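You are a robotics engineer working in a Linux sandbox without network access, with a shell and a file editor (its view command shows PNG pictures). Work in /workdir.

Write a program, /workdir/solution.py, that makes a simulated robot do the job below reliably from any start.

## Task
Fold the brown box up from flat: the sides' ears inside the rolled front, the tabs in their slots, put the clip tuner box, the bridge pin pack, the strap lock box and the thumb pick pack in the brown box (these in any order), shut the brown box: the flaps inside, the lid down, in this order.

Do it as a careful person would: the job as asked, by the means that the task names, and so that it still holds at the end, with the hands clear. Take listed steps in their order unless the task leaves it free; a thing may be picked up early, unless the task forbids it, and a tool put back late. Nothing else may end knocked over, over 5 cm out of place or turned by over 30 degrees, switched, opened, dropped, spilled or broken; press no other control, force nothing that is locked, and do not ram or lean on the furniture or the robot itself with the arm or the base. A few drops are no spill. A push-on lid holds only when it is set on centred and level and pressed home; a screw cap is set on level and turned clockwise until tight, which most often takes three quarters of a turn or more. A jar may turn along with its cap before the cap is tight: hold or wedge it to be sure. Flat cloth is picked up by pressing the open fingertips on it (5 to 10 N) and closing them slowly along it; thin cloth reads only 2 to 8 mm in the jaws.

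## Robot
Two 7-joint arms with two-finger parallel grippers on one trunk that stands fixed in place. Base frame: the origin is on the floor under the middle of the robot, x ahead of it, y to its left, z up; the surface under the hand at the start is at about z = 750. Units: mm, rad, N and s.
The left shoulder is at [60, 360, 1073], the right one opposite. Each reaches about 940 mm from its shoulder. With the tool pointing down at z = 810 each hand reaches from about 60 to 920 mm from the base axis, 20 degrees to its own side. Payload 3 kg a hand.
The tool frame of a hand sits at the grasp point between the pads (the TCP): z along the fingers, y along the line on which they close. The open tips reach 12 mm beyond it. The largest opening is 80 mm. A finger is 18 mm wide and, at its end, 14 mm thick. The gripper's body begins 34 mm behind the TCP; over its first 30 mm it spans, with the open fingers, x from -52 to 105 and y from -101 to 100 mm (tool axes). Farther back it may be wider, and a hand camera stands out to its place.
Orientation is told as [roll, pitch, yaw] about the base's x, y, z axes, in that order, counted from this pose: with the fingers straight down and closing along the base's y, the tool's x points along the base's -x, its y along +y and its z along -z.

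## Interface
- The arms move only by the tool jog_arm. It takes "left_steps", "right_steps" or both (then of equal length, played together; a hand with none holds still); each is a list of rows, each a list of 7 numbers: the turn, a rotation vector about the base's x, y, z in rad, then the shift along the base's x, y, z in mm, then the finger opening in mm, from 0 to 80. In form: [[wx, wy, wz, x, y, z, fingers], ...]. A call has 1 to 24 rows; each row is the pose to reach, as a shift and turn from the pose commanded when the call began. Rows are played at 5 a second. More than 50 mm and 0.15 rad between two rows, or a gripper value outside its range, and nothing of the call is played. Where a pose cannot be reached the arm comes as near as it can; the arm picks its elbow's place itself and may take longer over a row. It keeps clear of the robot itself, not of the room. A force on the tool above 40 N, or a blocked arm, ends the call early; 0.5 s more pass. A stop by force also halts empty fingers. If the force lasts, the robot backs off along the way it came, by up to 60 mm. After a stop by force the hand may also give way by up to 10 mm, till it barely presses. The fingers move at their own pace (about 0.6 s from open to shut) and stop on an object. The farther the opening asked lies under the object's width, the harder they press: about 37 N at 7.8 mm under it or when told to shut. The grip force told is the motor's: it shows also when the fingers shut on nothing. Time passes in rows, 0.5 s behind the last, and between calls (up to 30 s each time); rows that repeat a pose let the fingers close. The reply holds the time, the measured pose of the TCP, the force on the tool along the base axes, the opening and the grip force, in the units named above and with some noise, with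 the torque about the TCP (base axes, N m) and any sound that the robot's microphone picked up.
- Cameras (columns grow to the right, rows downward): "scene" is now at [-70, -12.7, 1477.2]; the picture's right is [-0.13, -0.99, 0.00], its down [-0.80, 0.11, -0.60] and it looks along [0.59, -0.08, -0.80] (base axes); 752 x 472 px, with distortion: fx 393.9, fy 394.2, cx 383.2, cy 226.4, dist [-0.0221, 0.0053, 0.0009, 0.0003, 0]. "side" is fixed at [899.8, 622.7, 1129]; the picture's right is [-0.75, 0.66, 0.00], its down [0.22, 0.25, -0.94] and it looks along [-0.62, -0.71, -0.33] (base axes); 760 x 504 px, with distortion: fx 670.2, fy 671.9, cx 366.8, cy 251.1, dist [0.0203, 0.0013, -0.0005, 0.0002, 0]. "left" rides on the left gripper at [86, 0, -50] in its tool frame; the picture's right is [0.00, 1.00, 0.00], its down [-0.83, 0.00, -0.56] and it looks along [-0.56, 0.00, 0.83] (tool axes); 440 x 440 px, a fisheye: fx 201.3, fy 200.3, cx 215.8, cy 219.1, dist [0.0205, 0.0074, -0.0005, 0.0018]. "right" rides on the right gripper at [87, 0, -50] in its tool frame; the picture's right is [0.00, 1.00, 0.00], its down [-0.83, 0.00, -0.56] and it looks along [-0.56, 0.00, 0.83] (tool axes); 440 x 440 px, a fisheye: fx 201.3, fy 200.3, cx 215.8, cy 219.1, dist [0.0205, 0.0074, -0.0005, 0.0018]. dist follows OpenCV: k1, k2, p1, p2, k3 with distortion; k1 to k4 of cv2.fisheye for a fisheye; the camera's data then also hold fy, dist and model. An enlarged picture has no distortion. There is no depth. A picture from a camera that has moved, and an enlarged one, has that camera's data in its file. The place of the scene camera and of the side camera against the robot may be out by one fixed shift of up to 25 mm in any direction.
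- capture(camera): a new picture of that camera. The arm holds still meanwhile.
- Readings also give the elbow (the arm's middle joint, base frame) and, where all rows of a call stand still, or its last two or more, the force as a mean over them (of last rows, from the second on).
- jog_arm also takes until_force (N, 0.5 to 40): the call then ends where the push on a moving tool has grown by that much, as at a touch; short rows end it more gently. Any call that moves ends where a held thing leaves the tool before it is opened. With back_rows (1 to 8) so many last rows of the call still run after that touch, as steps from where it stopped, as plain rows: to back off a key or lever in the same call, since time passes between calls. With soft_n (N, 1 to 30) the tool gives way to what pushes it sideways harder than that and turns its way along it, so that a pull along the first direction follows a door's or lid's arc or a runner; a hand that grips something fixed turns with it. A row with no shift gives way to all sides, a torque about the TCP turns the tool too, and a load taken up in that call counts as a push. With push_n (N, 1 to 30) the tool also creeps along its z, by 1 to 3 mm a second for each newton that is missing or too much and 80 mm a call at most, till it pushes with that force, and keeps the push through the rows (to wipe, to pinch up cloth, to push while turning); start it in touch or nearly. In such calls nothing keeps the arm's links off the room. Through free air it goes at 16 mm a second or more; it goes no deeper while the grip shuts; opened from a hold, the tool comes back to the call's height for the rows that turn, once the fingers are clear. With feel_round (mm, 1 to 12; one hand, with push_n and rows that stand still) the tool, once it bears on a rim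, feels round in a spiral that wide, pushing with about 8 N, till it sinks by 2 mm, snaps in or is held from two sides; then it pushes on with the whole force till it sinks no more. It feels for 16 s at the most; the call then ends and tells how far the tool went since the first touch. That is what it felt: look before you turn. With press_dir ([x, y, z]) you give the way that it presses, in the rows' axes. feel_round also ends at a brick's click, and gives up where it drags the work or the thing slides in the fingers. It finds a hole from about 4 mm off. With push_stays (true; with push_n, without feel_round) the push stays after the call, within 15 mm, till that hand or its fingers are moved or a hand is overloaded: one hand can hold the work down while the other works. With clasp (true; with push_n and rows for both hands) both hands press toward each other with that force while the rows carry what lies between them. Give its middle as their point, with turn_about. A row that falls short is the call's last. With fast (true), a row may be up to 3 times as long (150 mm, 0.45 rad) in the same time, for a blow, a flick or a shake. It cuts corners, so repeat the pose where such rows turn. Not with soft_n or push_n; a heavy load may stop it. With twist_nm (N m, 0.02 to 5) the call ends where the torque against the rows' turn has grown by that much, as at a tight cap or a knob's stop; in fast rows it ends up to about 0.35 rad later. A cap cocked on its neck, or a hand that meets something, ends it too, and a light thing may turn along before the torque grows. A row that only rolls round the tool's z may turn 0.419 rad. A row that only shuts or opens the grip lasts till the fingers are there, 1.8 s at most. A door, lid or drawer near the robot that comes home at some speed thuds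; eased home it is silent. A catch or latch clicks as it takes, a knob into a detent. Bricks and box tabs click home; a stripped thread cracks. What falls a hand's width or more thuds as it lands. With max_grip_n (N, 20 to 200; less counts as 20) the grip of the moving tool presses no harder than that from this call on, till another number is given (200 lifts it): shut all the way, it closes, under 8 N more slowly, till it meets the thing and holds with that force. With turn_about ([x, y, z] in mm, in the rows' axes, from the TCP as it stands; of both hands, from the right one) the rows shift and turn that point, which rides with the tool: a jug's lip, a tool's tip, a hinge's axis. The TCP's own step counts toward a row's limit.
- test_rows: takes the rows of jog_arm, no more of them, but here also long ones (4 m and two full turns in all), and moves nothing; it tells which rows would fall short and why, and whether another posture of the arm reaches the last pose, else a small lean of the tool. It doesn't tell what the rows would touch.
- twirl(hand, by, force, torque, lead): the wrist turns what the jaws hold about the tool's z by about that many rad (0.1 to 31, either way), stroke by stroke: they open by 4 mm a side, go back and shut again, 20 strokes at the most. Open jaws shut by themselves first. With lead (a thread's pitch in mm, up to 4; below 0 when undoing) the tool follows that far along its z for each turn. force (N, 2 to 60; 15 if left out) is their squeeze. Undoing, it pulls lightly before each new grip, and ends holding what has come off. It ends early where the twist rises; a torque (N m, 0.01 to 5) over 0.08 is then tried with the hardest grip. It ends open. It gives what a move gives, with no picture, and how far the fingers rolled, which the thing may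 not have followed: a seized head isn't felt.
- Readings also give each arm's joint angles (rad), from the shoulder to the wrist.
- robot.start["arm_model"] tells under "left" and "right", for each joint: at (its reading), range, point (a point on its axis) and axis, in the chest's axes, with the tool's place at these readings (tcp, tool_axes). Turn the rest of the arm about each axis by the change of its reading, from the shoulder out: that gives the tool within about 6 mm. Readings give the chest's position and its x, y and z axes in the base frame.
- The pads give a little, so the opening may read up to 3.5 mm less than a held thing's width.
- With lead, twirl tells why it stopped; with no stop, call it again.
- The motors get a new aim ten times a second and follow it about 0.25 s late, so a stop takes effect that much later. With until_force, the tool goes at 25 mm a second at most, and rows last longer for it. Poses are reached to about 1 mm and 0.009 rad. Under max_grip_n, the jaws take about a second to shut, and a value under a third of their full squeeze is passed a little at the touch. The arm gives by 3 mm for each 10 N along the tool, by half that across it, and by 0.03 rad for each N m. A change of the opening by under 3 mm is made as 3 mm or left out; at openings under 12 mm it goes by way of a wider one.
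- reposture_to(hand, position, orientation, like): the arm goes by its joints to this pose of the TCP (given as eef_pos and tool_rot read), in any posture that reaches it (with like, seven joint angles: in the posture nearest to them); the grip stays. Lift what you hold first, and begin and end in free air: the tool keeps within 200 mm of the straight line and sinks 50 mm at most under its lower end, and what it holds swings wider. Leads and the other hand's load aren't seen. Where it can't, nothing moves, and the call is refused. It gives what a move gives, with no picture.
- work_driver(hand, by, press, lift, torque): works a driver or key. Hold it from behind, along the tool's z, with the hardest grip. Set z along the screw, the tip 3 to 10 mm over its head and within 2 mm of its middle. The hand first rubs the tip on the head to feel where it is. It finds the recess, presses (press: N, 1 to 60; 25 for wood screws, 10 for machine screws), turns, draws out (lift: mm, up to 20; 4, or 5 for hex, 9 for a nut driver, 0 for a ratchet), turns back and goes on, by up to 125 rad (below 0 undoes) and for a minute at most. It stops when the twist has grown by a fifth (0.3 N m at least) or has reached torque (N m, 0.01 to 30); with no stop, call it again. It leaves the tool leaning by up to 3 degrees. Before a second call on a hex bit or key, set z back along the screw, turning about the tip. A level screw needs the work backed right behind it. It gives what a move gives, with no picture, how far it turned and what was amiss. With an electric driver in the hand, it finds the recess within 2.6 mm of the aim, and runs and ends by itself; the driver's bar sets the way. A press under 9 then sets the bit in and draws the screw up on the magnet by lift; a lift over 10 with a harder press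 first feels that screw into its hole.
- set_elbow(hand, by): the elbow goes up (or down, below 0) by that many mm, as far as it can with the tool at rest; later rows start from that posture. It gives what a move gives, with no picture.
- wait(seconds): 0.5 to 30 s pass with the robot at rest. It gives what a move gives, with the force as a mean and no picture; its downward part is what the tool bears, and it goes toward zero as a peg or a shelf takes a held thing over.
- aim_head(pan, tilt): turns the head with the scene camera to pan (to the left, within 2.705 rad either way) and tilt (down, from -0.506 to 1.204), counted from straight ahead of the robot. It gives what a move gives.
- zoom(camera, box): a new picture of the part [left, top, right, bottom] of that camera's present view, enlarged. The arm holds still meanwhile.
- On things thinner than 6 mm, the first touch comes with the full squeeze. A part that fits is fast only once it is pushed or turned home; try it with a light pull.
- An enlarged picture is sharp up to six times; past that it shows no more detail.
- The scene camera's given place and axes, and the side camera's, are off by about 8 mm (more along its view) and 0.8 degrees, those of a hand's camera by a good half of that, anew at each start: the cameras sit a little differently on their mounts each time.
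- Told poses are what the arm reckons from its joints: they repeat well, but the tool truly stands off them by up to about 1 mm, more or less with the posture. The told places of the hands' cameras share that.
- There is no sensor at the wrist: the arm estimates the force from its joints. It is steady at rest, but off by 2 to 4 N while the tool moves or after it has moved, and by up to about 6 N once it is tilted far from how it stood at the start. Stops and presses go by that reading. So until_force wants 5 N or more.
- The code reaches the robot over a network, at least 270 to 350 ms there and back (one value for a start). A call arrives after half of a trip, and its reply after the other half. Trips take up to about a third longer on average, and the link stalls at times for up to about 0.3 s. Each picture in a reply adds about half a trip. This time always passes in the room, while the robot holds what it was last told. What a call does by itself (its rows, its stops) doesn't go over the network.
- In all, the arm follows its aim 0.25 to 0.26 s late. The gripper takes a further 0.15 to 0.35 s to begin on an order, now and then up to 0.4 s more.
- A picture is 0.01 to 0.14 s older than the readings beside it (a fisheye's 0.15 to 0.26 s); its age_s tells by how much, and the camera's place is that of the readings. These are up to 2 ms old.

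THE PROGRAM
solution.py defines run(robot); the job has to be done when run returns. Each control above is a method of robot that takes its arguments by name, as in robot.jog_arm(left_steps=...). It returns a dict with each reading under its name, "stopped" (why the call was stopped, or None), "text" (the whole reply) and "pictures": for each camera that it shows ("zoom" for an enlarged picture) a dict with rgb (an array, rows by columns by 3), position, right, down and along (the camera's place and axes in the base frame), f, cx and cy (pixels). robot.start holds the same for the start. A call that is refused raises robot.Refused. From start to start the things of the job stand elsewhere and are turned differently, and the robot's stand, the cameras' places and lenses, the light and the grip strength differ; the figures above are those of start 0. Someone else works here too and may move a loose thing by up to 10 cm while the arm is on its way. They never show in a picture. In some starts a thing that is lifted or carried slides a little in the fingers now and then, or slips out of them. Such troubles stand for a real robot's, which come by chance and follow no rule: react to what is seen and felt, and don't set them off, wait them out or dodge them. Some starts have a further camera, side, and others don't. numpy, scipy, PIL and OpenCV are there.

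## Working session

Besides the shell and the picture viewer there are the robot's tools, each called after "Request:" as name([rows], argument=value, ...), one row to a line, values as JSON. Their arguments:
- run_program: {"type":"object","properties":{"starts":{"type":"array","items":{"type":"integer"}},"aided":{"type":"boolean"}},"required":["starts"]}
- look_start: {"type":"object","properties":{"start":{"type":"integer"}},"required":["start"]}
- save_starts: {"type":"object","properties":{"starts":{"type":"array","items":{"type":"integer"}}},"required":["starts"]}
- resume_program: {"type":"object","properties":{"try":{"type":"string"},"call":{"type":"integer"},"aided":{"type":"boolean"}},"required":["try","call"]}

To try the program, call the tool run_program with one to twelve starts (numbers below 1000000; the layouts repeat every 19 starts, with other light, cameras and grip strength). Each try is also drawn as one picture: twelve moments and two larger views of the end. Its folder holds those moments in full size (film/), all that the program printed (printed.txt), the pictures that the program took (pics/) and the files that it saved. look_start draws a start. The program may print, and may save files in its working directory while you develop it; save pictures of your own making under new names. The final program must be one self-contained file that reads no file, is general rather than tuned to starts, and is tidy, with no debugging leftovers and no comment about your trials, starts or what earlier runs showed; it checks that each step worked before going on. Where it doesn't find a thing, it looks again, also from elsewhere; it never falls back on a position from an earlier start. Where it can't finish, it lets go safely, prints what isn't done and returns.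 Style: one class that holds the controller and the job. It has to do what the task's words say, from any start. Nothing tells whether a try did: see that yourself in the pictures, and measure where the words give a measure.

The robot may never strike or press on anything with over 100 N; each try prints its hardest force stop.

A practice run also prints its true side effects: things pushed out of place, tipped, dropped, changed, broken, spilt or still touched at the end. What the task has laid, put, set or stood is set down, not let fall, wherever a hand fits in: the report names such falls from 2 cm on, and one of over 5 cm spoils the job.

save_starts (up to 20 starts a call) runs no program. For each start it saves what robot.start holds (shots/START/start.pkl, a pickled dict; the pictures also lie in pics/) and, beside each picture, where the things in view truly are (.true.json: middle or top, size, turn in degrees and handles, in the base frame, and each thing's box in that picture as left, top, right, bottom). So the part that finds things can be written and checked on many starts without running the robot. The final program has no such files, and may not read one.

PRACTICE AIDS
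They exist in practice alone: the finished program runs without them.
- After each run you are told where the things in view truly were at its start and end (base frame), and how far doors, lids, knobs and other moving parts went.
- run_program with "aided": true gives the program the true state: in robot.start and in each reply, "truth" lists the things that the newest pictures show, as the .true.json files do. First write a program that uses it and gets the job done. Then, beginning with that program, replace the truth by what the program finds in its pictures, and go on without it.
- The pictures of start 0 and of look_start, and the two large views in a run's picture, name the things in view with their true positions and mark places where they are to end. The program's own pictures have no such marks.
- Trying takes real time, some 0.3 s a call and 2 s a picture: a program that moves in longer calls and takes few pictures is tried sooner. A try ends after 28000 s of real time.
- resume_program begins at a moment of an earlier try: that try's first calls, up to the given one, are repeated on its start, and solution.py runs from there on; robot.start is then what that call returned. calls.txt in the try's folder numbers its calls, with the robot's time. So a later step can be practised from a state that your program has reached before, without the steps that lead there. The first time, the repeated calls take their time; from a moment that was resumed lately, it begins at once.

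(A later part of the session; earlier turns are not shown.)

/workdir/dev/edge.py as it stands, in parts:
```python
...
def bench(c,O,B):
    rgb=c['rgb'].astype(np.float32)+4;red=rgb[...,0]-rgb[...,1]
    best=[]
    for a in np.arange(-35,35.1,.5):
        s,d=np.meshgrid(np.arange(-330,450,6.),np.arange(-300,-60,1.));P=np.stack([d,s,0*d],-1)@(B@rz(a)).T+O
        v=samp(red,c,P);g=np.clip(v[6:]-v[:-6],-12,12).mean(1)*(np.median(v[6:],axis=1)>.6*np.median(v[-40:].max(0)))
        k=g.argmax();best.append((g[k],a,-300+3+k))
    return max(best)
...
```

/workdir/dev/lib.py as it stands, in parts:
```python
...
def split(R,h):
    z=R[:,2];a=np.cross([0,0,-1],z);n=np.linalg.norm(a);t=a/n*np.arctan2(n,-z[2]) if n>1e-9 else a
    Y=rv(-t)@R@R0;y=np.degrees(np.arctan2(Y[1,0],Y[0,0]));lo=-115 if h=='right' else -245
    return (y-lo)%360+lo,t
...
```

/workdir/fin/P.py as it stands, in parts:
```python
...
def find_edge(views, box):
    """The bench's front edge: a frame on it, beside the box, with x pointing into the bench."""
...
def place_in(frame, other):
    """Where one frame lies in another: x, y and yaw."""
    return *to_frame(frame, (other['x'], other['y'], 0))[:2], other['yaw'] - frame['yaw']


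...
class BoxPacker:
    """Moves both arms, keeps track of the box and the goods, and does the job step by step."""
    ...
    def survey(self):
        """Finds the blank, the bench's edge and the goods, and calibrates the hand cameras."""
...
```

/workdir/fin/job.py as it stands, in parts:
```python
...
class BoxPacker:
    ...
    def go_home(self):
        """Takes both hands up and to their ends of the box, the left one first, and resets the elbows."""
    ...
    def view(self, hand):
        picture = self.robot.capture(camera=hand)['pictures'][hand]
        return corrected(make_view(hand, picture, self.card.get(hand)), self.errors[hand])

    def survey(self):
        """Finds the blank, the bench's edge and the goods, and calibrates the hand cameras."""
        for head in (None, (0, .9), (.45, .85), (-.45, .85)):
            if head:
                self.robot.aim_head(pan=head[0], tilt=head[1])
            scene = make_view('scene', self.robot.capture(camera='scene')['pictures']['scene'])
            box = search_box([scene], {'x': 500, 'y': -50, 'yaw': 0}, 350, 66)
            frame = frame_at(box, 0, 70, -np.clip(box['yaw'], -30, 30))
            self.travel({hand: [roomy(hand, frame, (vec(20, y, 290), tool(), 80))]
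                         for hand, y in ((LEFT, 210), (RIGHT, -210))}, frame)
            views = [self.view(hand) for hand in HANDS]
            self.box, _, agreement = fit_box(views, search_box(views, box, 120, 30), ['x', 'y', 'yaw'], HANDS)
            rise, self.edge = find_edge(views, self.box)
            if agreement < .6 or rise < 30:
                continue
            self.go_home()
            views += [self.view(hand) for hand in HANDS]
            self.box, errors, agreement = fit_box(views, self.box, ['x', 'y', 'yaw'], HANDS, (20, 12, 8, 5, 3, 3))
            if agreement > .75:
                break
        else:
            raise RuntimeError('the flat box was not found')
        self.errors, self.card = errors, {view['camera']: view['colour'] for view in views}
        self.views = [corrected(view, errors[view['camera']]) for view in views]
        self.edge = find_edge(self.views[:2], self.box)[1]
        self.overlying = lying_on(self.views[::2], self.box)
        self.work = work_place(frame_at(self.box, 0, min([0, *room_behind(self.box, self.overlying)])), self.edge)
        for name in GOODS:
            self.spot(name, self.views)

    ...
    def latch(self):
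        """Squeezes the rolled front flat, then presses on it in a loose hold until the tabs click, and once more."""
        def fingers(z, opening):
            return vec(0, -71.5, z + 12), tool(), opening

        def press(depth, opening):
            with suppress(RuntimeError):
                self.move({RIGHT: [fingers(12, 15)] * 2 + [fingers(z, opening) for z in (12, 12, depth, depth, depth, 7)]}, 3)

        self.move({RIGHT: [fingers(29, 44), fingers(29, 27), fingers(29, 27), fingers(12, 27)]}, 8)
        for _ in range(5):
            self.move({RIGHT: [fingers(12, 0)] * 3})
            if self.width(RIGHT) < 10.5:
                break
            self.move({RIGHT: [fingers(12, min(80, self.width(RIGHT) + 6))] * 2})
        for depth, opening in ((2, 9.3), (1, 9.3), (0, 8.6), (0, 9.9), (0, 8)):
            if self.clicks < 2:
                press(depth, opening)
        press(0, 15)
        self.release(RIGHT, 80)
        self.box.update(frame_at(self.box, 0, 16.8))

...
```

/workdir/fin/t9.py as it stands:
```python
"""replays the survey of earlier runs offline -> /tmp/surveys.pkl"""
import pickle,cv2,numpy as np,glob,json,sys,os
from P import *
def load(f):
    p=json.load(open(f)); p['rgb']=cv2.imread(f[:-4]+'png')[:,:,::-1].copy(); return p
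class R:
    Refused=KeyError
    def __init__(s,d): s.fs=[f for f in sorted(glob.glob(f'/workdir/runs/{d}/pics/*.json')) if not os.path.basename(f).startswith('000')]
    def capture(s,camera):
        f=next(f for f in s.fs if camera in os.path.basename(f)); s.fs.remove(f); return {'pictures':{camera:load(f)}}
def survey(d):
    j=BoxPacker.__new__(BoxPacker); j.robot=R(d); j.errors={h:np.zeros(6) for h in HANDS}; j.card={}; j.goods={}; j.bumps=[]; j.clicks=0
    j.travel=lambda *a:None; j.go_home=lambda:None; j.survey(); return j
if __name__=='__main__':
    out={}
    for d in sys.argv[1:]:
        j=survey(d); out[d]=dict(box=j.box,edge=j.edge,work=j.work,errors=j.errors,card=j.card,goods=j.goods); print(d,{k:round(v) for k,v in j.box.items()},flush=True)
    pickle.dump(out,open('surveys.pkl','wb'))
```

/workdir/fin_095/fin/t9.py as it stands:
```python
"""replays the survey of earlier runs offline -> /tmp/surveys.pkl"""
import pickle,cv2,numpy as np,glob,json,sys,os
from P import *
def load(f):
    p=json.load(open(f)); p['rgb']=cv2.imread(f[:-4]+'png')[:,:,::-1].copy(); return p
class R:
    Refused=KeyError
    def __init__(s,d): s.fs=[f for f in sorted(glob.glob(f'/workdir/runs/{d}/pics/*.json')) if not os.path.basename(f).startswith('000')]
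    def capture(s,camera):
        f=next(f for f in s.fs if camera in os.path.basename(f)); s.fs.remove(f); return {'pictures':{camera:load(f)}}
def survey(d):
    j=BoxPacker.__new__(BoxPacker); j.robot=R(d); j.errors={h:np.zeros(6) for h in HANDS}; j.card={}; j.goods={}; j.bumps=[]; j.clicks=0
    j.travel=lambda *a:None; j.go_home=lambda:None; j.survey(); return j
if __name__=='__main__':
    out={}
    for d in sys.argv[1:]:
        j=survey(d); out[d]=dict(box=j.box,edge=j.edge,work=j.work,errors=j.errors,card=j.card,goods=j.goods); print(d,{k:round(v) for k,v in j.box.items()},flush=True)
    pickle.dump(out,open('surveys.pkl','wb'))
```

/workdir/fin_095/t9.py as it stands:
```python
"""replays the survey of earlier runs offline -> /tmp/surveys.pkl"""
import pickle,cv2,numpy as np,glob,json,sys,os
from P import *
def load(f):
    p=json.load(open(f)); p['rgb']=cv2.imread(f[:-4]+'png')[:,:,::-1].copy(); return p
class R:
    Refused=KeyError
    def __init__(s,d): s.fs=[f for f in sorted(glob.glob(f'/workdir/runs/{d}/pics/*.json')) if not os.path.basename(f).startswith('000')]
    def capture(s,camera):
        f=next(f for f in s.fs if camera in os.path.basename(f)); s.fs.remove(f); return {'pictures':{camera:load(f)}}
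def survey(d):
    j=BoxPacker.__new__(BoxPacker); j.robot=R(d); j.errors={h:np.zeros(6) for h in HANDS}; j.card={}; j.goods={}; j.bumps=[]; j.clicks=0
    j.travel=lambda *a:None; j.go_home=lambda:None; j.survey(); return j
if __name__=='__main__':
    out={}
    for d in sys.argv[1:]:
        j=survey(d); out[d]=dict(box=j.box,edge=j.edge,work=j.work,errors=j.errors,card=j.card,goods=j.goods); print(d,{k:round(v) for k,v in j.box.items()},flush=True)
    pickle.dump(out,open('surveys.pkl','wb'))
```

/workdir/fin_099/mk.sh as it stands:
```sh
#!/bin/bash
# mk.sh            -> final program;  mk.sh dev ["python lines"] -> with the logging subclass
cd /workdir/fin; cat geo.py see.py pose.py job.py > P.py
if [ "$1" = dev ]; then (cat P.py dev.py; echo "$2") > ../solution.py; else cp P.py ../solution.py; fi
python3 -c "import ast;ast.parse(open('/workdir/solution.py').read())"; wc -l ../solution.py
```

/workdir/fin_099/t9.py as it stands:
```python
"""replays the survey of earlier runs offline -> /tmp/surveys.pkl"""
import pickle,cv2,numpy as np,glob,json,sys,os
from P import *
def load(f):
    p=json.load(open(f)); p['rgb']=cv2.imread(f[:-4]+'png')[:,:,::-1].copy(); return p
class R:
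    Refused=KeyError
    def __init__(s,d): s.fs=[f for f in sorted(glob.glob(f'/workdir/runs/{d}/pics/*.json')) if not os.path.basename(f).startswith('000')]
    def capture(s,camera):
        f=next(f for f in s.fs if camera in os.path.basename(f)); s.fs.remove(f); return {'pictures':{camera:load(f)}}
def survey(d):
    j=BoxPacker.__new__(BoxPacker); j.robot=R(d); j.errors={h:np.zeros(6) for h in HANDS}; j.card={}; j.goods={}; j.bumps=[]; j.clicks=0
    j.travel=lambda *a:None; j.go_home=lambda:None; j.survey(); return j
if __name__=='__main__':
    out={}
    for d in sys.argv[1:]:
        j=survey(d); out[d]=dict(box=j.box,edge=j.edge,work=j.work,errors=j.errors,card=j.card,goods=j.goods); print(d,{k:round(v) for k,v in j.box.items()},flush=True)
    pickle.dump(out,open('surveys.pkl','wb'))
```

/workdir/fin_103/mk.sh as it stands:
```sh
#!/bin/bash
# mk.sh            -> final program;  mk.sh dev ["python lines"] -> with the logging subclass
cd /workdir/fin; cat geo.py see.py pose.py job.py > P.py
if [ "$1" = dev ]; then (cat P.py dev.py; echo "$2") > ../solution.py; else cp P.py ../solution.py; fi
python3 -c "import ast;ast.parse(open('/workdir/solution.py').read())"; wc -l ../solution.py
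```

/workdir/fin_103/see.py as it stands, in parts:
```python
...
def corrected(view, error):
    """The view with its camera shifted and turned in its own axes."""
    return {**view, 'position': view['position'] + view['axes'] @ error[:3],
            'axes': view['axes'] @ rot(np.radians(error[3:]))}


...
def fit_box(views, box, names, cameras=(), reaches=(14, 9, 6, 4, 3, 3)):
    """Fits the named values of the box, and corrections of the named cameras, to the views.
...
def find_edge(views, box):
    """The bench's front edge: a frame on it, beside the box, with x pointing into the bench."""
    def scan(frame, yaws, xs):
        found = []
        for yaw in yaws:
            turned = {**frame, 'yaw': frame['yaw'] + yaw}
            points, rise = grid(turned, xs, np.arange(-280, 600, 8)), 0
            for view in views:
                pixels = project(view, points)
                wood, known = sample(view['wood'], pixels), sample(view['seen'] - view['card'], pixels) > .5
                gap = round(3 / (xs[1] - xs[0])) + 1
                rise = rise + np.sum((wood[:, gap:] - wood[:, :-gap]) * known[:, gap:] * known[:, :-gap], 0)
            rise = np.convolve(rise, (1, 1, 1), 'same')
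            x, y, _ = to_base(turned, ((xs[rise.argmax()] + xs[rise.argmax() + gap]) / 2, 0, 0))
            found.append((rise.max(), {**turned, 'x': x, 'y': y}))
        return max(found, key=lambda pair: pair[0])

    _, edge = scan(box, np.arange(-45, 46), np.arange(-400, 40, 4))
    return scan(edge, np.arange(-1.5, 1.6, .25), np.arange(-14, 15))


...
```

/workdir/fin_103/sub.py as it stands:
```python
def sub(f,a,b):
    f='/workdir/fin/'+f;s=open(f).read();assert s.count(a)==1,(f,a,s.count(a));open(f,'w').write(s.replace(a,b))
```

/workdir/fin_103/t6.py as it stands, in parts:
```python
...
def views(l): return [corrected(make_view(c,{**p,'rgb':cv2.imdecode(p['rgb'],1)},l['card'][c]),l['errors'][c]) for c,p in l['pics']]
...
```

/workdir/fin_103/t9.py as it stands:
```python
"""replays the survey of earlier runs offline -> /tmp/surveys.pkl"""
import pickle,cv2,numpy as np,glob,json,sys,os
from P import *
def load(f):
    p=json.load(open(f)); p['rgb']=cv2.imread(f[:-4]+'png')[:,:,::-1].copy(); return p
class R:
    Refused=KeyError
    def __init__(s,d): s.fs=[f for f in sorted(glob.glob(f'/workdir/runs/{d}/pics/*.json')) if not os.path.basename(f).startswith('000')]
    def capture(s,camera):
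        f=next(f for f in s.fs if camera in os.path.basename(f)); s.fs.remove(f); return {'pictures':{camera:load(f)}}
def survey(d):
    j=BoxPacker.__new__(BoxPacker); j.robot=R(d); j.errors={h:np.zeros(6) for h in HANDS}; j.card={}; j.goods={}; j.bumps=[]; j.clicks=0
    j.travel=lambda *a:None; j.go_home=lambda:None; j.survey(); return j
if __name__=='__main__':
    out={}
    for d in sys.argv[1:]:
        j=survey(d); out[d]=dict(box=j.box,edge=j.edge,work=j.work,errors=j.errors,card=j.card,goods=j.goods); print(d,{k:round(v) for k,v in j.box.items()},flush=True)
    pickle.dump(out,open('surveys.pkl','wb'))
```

View /tmp/v.png

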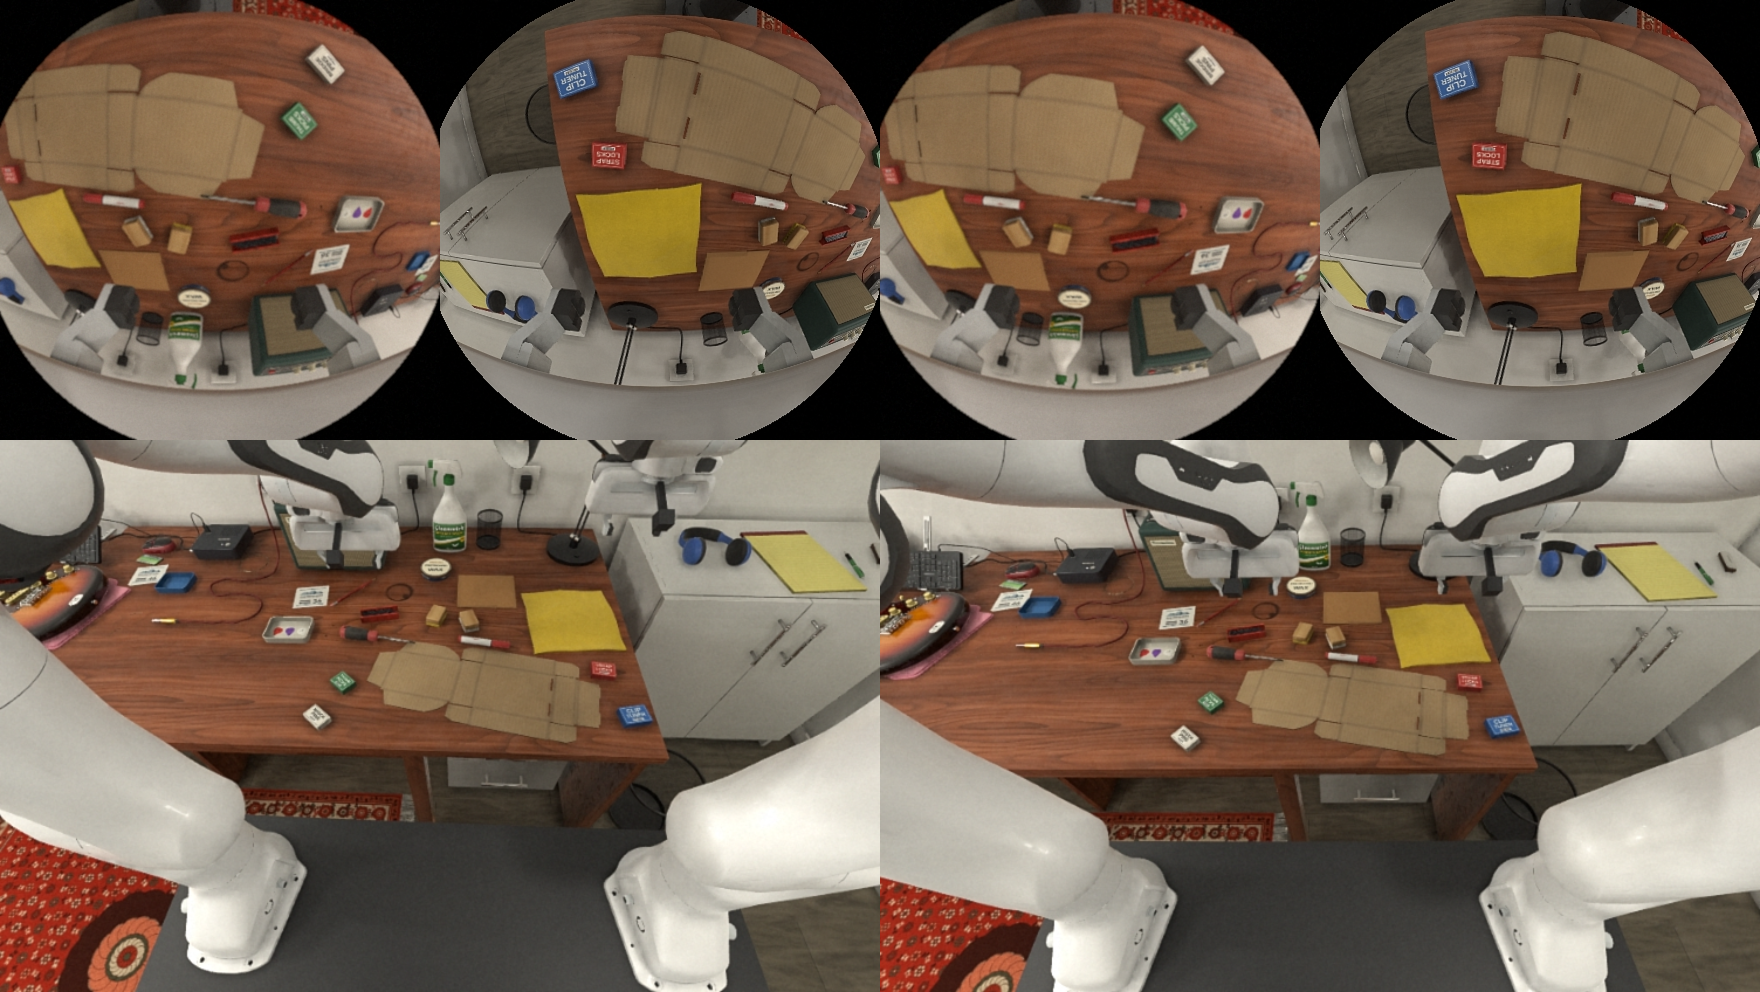

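```bash
cd /workdir/fin; cat > t14.py <<'E'
import sys
from t9 import *
d=sys.argv[1]
import P
_fe=P.find_edge
def fe(views,box):
    r=_fe(views,box); print('edge',round(r[0]),{k:round(v,1) for k,v in r[1].items()}); return r
P.find_edge=fe
j=survey(d)
rows=[]
for v in j.views:
    print(v['colour'])
    rows.append(np.hstack([v['rgb'][:,:,::-1],np.dstack([v['other'],v['card'],v['wood']])*255]))
cv2.imwrite('/tmp/v.png',np.vstack([np.hstack(rows[:2]),np.hstack(rows[2:])]))
E
./mk.sh >/dev/null; python3 t14.py 105_start49
```

```text
edge 16 {'x': np.float64(423.4), 'y': np.float64(-45.0), 'yaw': np.float64(-55.4)}Traceback (most recent call last):
  File "/workdir/fin/t14.py", line 9, in <module>
    j=survey(d)
  File "/workdir/fin/t9.py", line 13, in survey
    j.travel=lambda *a:None; j.go_home=lambda:None; j.survey(); return j
                                                    ~~~~~~~~^^
  File "/workdir/fin/P.py", line 874, in survey
    self.robot.aim_head(pan=head[0], tilt=head[1])
    ^^^^^^^^^^^^^^^^^^^
AttributeError: 'R' object has no attribute 'aim_head'
```

View /tmp/v.png

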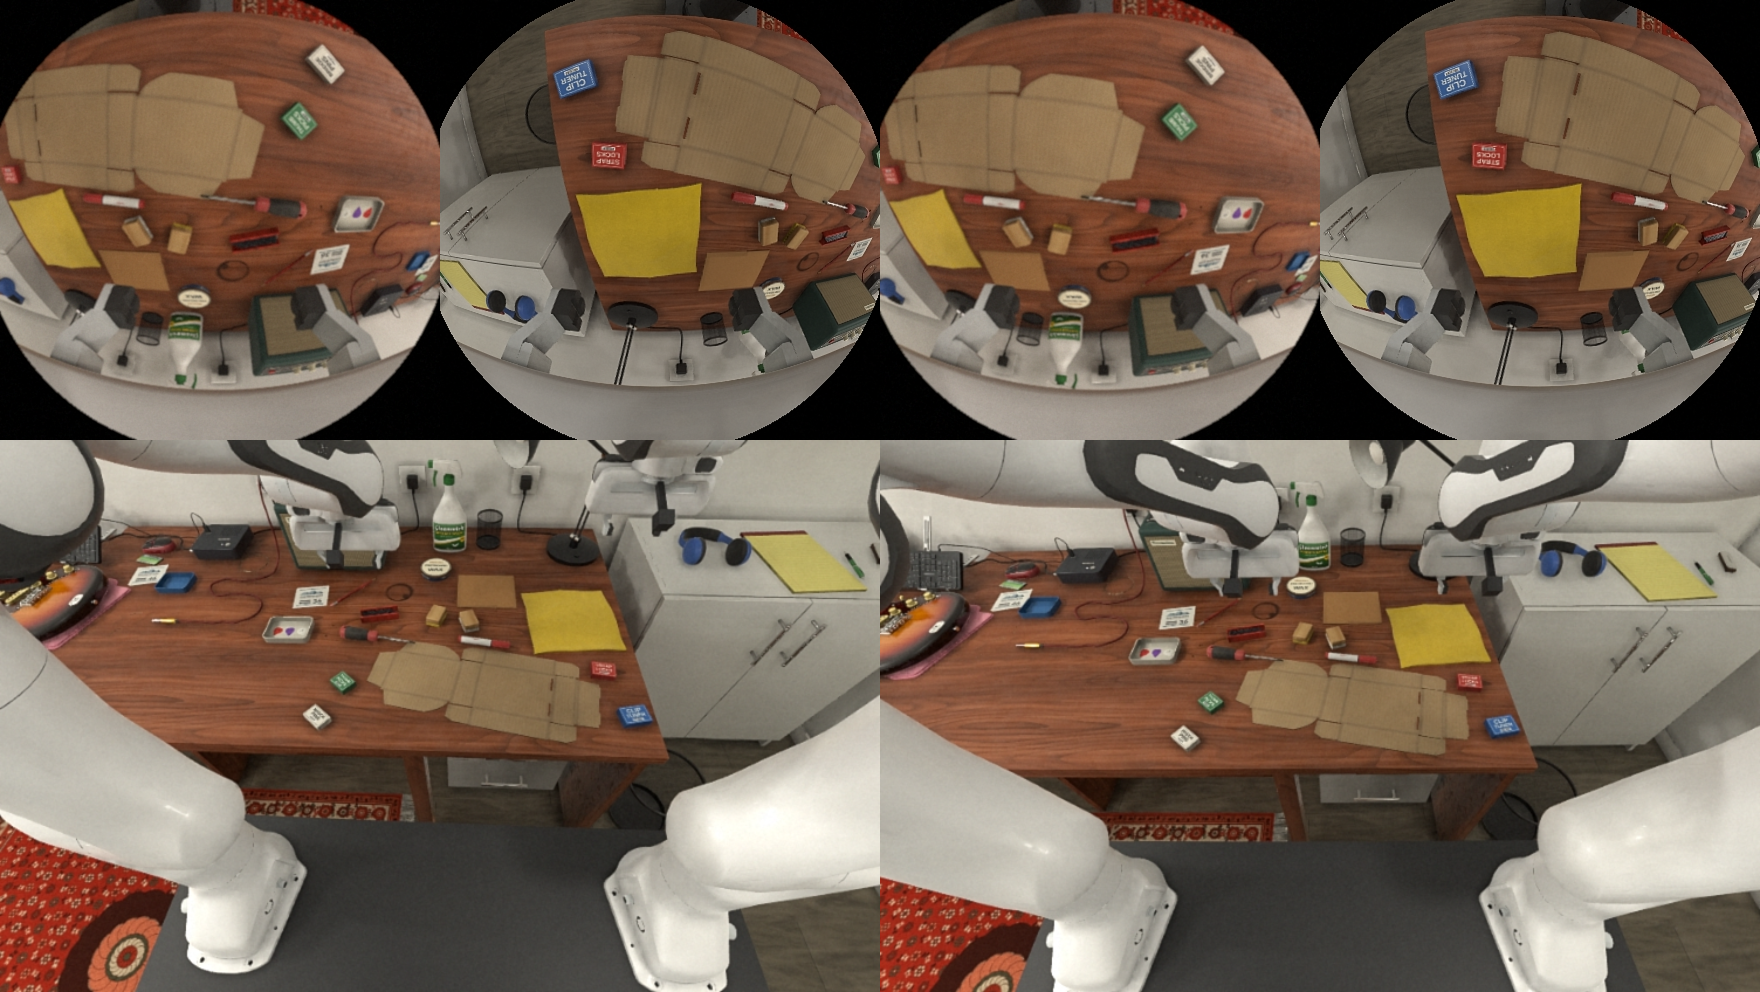

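```bash
cd /workdir/fin; sed -i 's/    Refused=KeyError/    Refused=KeyError\n    def aim_head(s,**k): pass/' t9.py; python3 t14.py 105_start49; ls /workdir/runs | grep -c start; ls -d /workdir/runs/*/pics | wc -l; ls /workdir/shots | wc -l; df -h /workdir | tail -1
```

```text
edge 16 {'x': np.float64(423.4), 'y': np.float64(-45.0), 'yaw': np.float64(-55.4)}
edge 37 {'x': np.float64(313.3), 'y': np.float64(-133.4), 'yaw': np.float64(0.8)}
edge 21 {'x': np.float64(415.9), 'y': np.float64(-33.1), 'yaw': np.float64(-56.5)}
[0.2182982  0.34364986]
[0.20173788 0.33152151]
[0.22192383 0.3462944 ]
[0.20124173 0.32844496]
216
211
19
/dev/vda        252G  6.4G   75G   8% /[ WARN:0@9.043] global loadsave.cpp:1063 imwrite_ Unsupported depth image for selected encoder is fallbacked to CV_8U.
```

View /tmp/v.png

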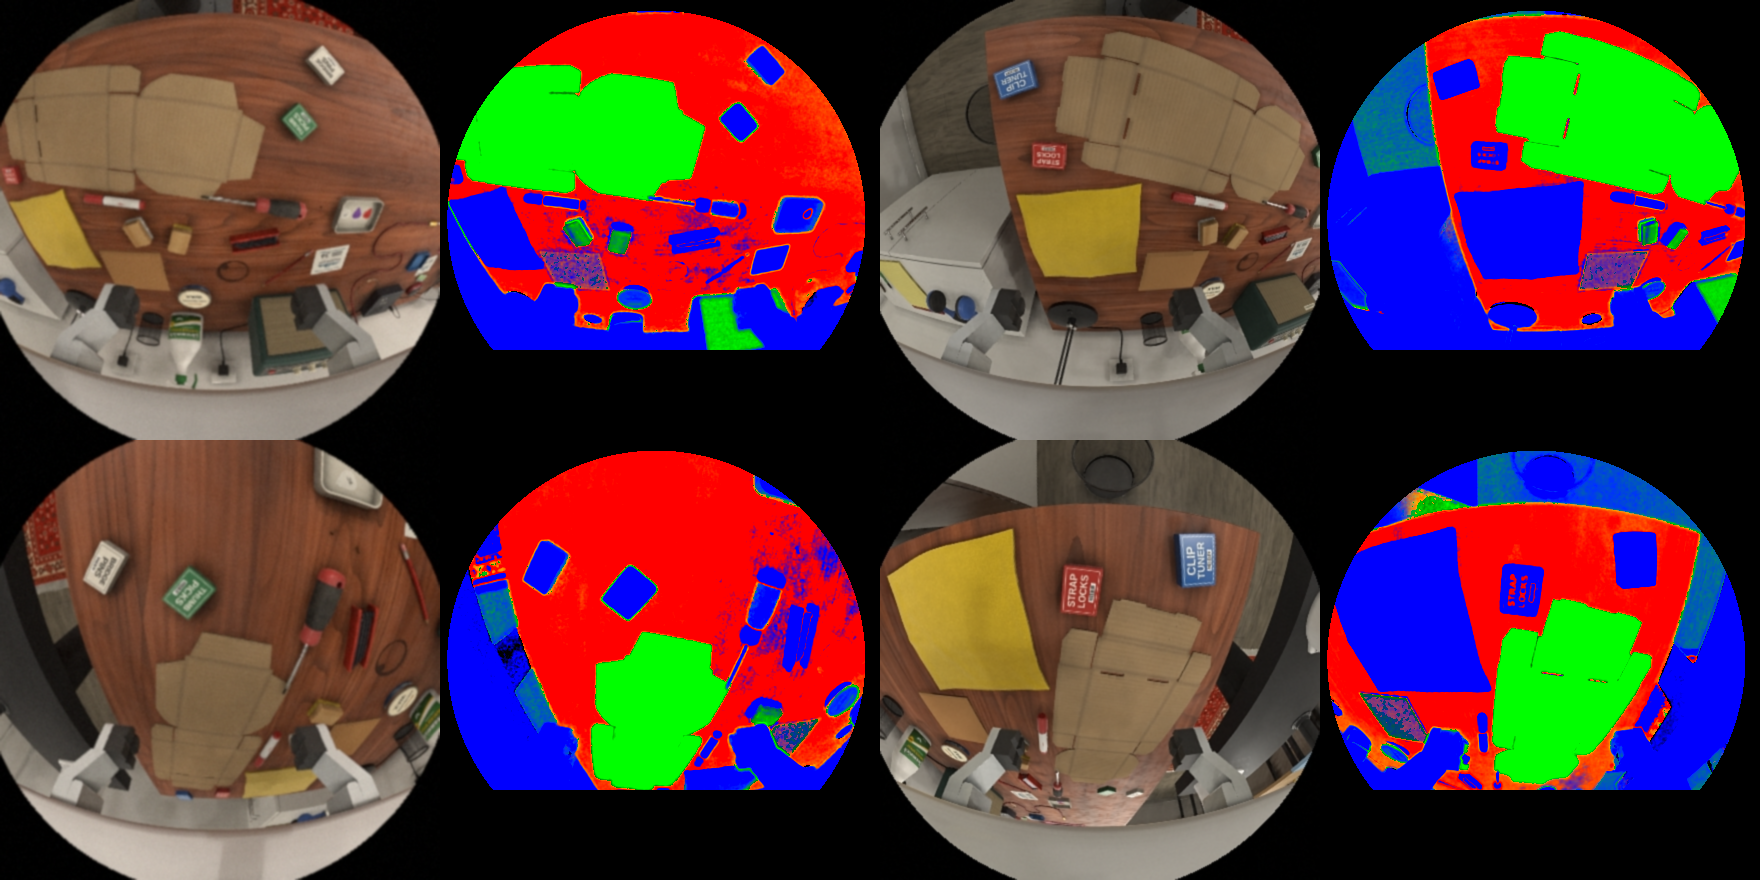

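```bash
cd /workdir/fin; cat > t15.py <<'E'
import sys,re
from t9 import *
import P
cv2.setNumThreads(1)
XE={**dict.fromkeys((5,10,17),216),**dict.fromkeys((4,7,12,14,18),266),**dict.fromkeys((0,2,3,6,11,13),316),**dict.fromkeys((1,8,15),366),9:467,16:270}
BoxPacker.spot=lambda *a:None
out={}
for d in sys.argv[2:]:
    n=int(d.split('start')[1])%19
    try: j=survey(d)
    except Exception as e: print(d,'fail',repr(e)[:50]); continue
    o=[]
    for vs in (j.views[:2],j.views[2:],j.views):
        r,e=find_edge(vs,j.box)
        o.append('%4.0f %6.1f %6.2f'%(r,place_in({'x':0,'y':0,'yaw':e['yaw']},e)[0]+0*XE[n], e['yaw']-(-44.5 if n==16 else 0))+' x%5.1f'%(e['x']-XE[n]))
    print(d.ljust(13),'L%2d'%n,'%.0f'%(j.box['x']-XE[n]),' | '.join(o),flush=True)
E
ds=$(cd /workdir/runs; ls -d 105_* 103_* 10[0-2]_* 099_* | tr '\n' ' '); echo $ds | wc -w; set -- $ds; h=$(( $# / 2 )); (python3 t15.py a ${@:1:$h} > /tmp/e_a.txt &  python3 t15.py b ${@:$((h+1))} > /tmp/e_b.txt; wait); cat /tmp/e_a.txt /tmp/e_b.txt | sort -k2,3
```

```text
48
103_start95   L 0 155  231  317.5  -0.18 x  1.0 |  163  317.5  -0.18 x  0.9 |  391  317.5  -0.18 x  0.9
105_start20   L 1 114  139  366.5   0.29 x  0.9 |  141  365.8   0.04 x -0.1 |  271  366.5   0.29 x  0.9
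105_start39   L 1 113  148  366.3  -0.07 x  0.2 |  142  365.3  -0.07 x -0.8 |  289  365.3  -0.07 x -0.8
105_start77   L 1 114  130  365.9  -0.20 x -0.4 |  165  365.9  -0.20 x -0.4 |  295  365.9  -0.20 x -0.4
099_start78   L 2 171  129  317.3  -0.16 x  1.1 |  121  319.0   0.09 x  3.1 |  238  317.3  -0.16 x  1.1
102_start78   L 2 171  126  316.6  -0.41 x  0.1 |  129  319.0   0.09 x  3.1 |  245  317.3  -0.16 x  1.1
103_start97   L 2 172  127  317.5  -0.02 x  1.5 |  138  319.8   0.48 x  4.5 |  250  318.5  -0.02 x  2.5
103_start99   L 4 139  139  265.1   0.06 x -0.8 |  170  266.1   0.06 x  0.2 |  309  266.1   0.06 x  0.2
099_start81   L 5 115  175  216.0  -0.21 x  0.1 |  182  215.0  -0.21 x -0.9 |  351  215.0  -0.21 x -0.9
102_start81   L 5 115  183  216.0  -0.21 x  0.0 |  183  216.0   0.04 x  0.0 |  353  215.0  -0.21 x -1.0
102_start63   L 6 131  104  315.3  -0.00 x -0.7 |  102  313.4  -0.25 x -2.7 |  191  314.4  -0.25 x -1.7
102_start64   L 7 115  115  266.7  -0.09 x  0.6 |  146  266.7  -0.09 x  0.6 |  261  266.7  -0.09 x  0.6
099_start84   L 8 120  116  365.5   0.10 x -0.2 |  153  364.5   0.10 x -1.2 |  252  365.5   0.10 x -0.2
105_start46   L 8 120  127  366.5  -0.19 x -0.0 |  143  366.5  -0.19 x -0.0 |  271  366.5  -0.19 x -0.0
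105_start65   L 8 120  116  366.7  -0.04 x  0.6 |  156  365.7  -0.04 x -0.4 |  270  365.7  -0.04 x -0.4
099_start66   L 9 135  123  466.3  -0.12 x -0.8 |  176  466.3  -0.12 x -0.8 |  298  466.3  -0.12 x -0.8
102_start66   L 9 135  128  466.3  -0.13 x -0.8 |  174  466.3  -0.13 x -0.8 |  302  466.3  -0.13 x -0.8
105_start47   L 9 135  106  465.3  -0.02 x -1.7 |  203  466.3  -0.02 x -0.7 |  304  465.3  -0.02 x -1.7
099_start67   L10 154  174  214.6  -0.03 x -1.5 |  211  213.6  -0.03 x -2.5 |  351  213.6  -0.03 x -2.5
102_start67   L10 154  169  214.7  -0.04 x -1.3 |  213  213.7  -0.04 x -2.3 |  360  214.7  -0.04 x -1.3
099_start86   L10 155  155  216.1  -0.04 x  0.1 |  176  216.1  -0.04 x  0.1 |  331  216.1  -0.04 x  0.1
105_start49   L11 167   21  257.1 -56.51 x 99.9 |  132  317.3   0.74 x  3.1 |  163  315.5   0.24 x  0.1
105_start31   L12 153  142  265.2  -0.02 x -0.8 |  136  265.2  -0.02 x -0.8 |  278  265.2  -0.02 x -0.8
099_start69   L12 154  152  265.9  -0.25 x -0.4 |  155  265.9  -0.25 x -0.4 |  306  265.9  -0.25 x -0.4
099_start88   L12 154  130  265.6  -0.01 x -0.4 |  146  266.6  -0.01 x  0.6 |  273  265.6  -0.01 x -0.4
102_start69   L12 154  152  265.9  -0.25 x -0.4 |  159  265.9  -0.25 x -0.4 |  310  265.9  -0.25 x -0.4
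102_start88   L12 154  121  265.6   0.01 x -0.4 |  150  266.6   0.01 x  0.6 |  269  265.6   0.01 x -0.4
099_start89   L13 168  116  316.3  -0.11 x  0.3 |  165  318.2   0.89 x  2.3 |  268  317.3   0.14 x  1.3
102_start71   L14 141  135  265.4   0.08 x -0.4 |  142  264.4   0.08 x -1.4 |  277  265.4   0.08 x -0.4
105_start33   L14 143  137  267.7  -0.37 x  0.7 |  161  268.0  -0.12 x  1.7 |  284  268.0  -0.12 x  1.7
105_start53   L15 161  171  365.1   0.15 x -0.8 |  159  366.1   0.15 x  0.2 |  329  366.1   0.15 x  0.2
099_start91   L15 162  182  366.2  -0.31 x -0.1 |  173  367.0  -0.06 x  0.9 |  351  367.2  -0.31 x  0.9
102_start91   L15 162  189  366.2  -0.28 x -0.0 |  184  367.0  -0.03 x  1.0 |  359  367.0  -0.03 x  1.0
105_start34   L15 162  160  366.9  -0.40 x  0.6 |  138  367.7  -0.15 x  1.6 |  290  367.7  -0.15 x  1.6
105_start72   L15 162  147  367.1  -0.17 x  0.9 |  205  367.1  -0.17 x  0.9 |  353  367.1  -0.17 x  0.9
099_start92   L16 302  133  273.3   0.25 x204.1 |   89  268.8  -0.25 x203.3 |  208  270.6  -0.00 x203.4
099_start93   L17 129  121  216.2  -0.03 x  0.2 |  202  214.2  -0.03 x -1.8 |  303  215.2  -0.03 x -0.8
103_start100  L 5 114  147  215.1  -0.18 x -0.9 |  189  215.1   0.07 x -0.9 |  323  215.1   0.07 x -0.9
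103_start104  L 9 137  192  467.9  -0.26 x  0.6 |  170  467.9  -0.26 x  0.6 |  361  467.9  -0.26 x  0.6
103_start105  L10 156  115  217.8   0.01 x  1.8 |  174  215.4   0.26 x -0.2 |  234  216.4   0.26 x  0.8
103_start106  L11 167   98  315.2  -0.08 x -1.0 |  135  315.4   0.67 x  1.0 |  221  315.2  -0.08 x -1.0
103_start107  L12 154  148  266.0  -0.24 x -0.3 |  129  266.7   0.01 x  0.7 |  265  266.7   0.01 x  0.7
103_start108  L13 168   70  316.8   0.02 x  0.8 |  132  316.8   0.52 x  0.8 |  191  316.8   0.02 x  0.8
103_start110  L15 161  186  365.7  -0.13 x -0.4 |  161  365.9  -0.38 x -0.4 |  347  365.7  -0.13 x -0.4
103_start112  L17 130  147  215.5  -0.21 x -0.4 |  225  214.5  -0.21 x -1.4 |  352  214.5  -0.21 x -1.4
103_start113  L18 125  221  266.9  -0.18 x  0.2 |  156  266.9  -0.18 x  0.2 |  377  266.9  -0.18 x  0.2
100_start81 fail StopIteration()
101_start81 fail StopIteration()
```

```bash
cd /workdir/fin; cp -r /workdir/fin /workdir/fin_105; cat > e5.py <<'E'
from sub import sub
sub('job.py', """            rise, self.edge = find_edge(views, self.box)
            if agreement < .6 or rise < 30:
                continue
            self.go_home()
            views += [self.view(hand) for hand in HANDS]
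            self.box, errors, agreement = fit_box(views, self.box, ['x', 'y', 'yaw'], HANDS, (20, 12, 8, 5, 3, 3))
            if agreement > .75:
                break
        else:
            raise RuntimeError('the flat box was not found')
        self.errors, self.card = errors, {view['camera']: view['colour'] for view in views}
        self.views = [corrected(view, errors[view['camera']]) for view in views]
        self.edge = find_edge(self.views[:2], self.box)[1]
""", """            contrast, edge = find_edge(views, self.box)
            self.edge = edge if contrast > 50 else self.box
            if agreement < .6:
                continue
            self.go_home()
            views += [self.view(hand) for hand in HANDS]
            self.box, errors, agreement = fit_box(views, self.box, ['x', 'y', 'yaw'], HANDS, (20, 12, 8, 5, 3, 3))
            self.views = [corrected(view, errors[view['camera']]) for view in views]
            contrast, self.edge = find_edge(self.views, self.box)
            if agreement > .75 and contrast > 70:
                break
        else:
            raise RuntimeError("the flat box or the bench's edge was not found")
        self.errors, self.card = errors, {view['camera']: view['colour'] for view in views}
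""")
sub('see.py', '''"""The bench's front edge: a frame on it, beside the box, with x pointing into the bench."""''',
 '''"""The bench's front edge: its contrast, and a frame on it, beside the box, with x pointing into the bench."""''')
sub('job.py', "((2, 9.3), (1, 9.3), (0, 8.6), (0, 9.9), (0, 8))", "((2, 9.3), (1, 8.6), (0, 8), (0, 9.9), (0, 8.3))")
E
python3 e5.py; ./mk.sh dev; tail -3 /workdir/solution.py
```

```text
1741 ../solution.py
    job.log('END', job.now, round(time.process_time()))
```

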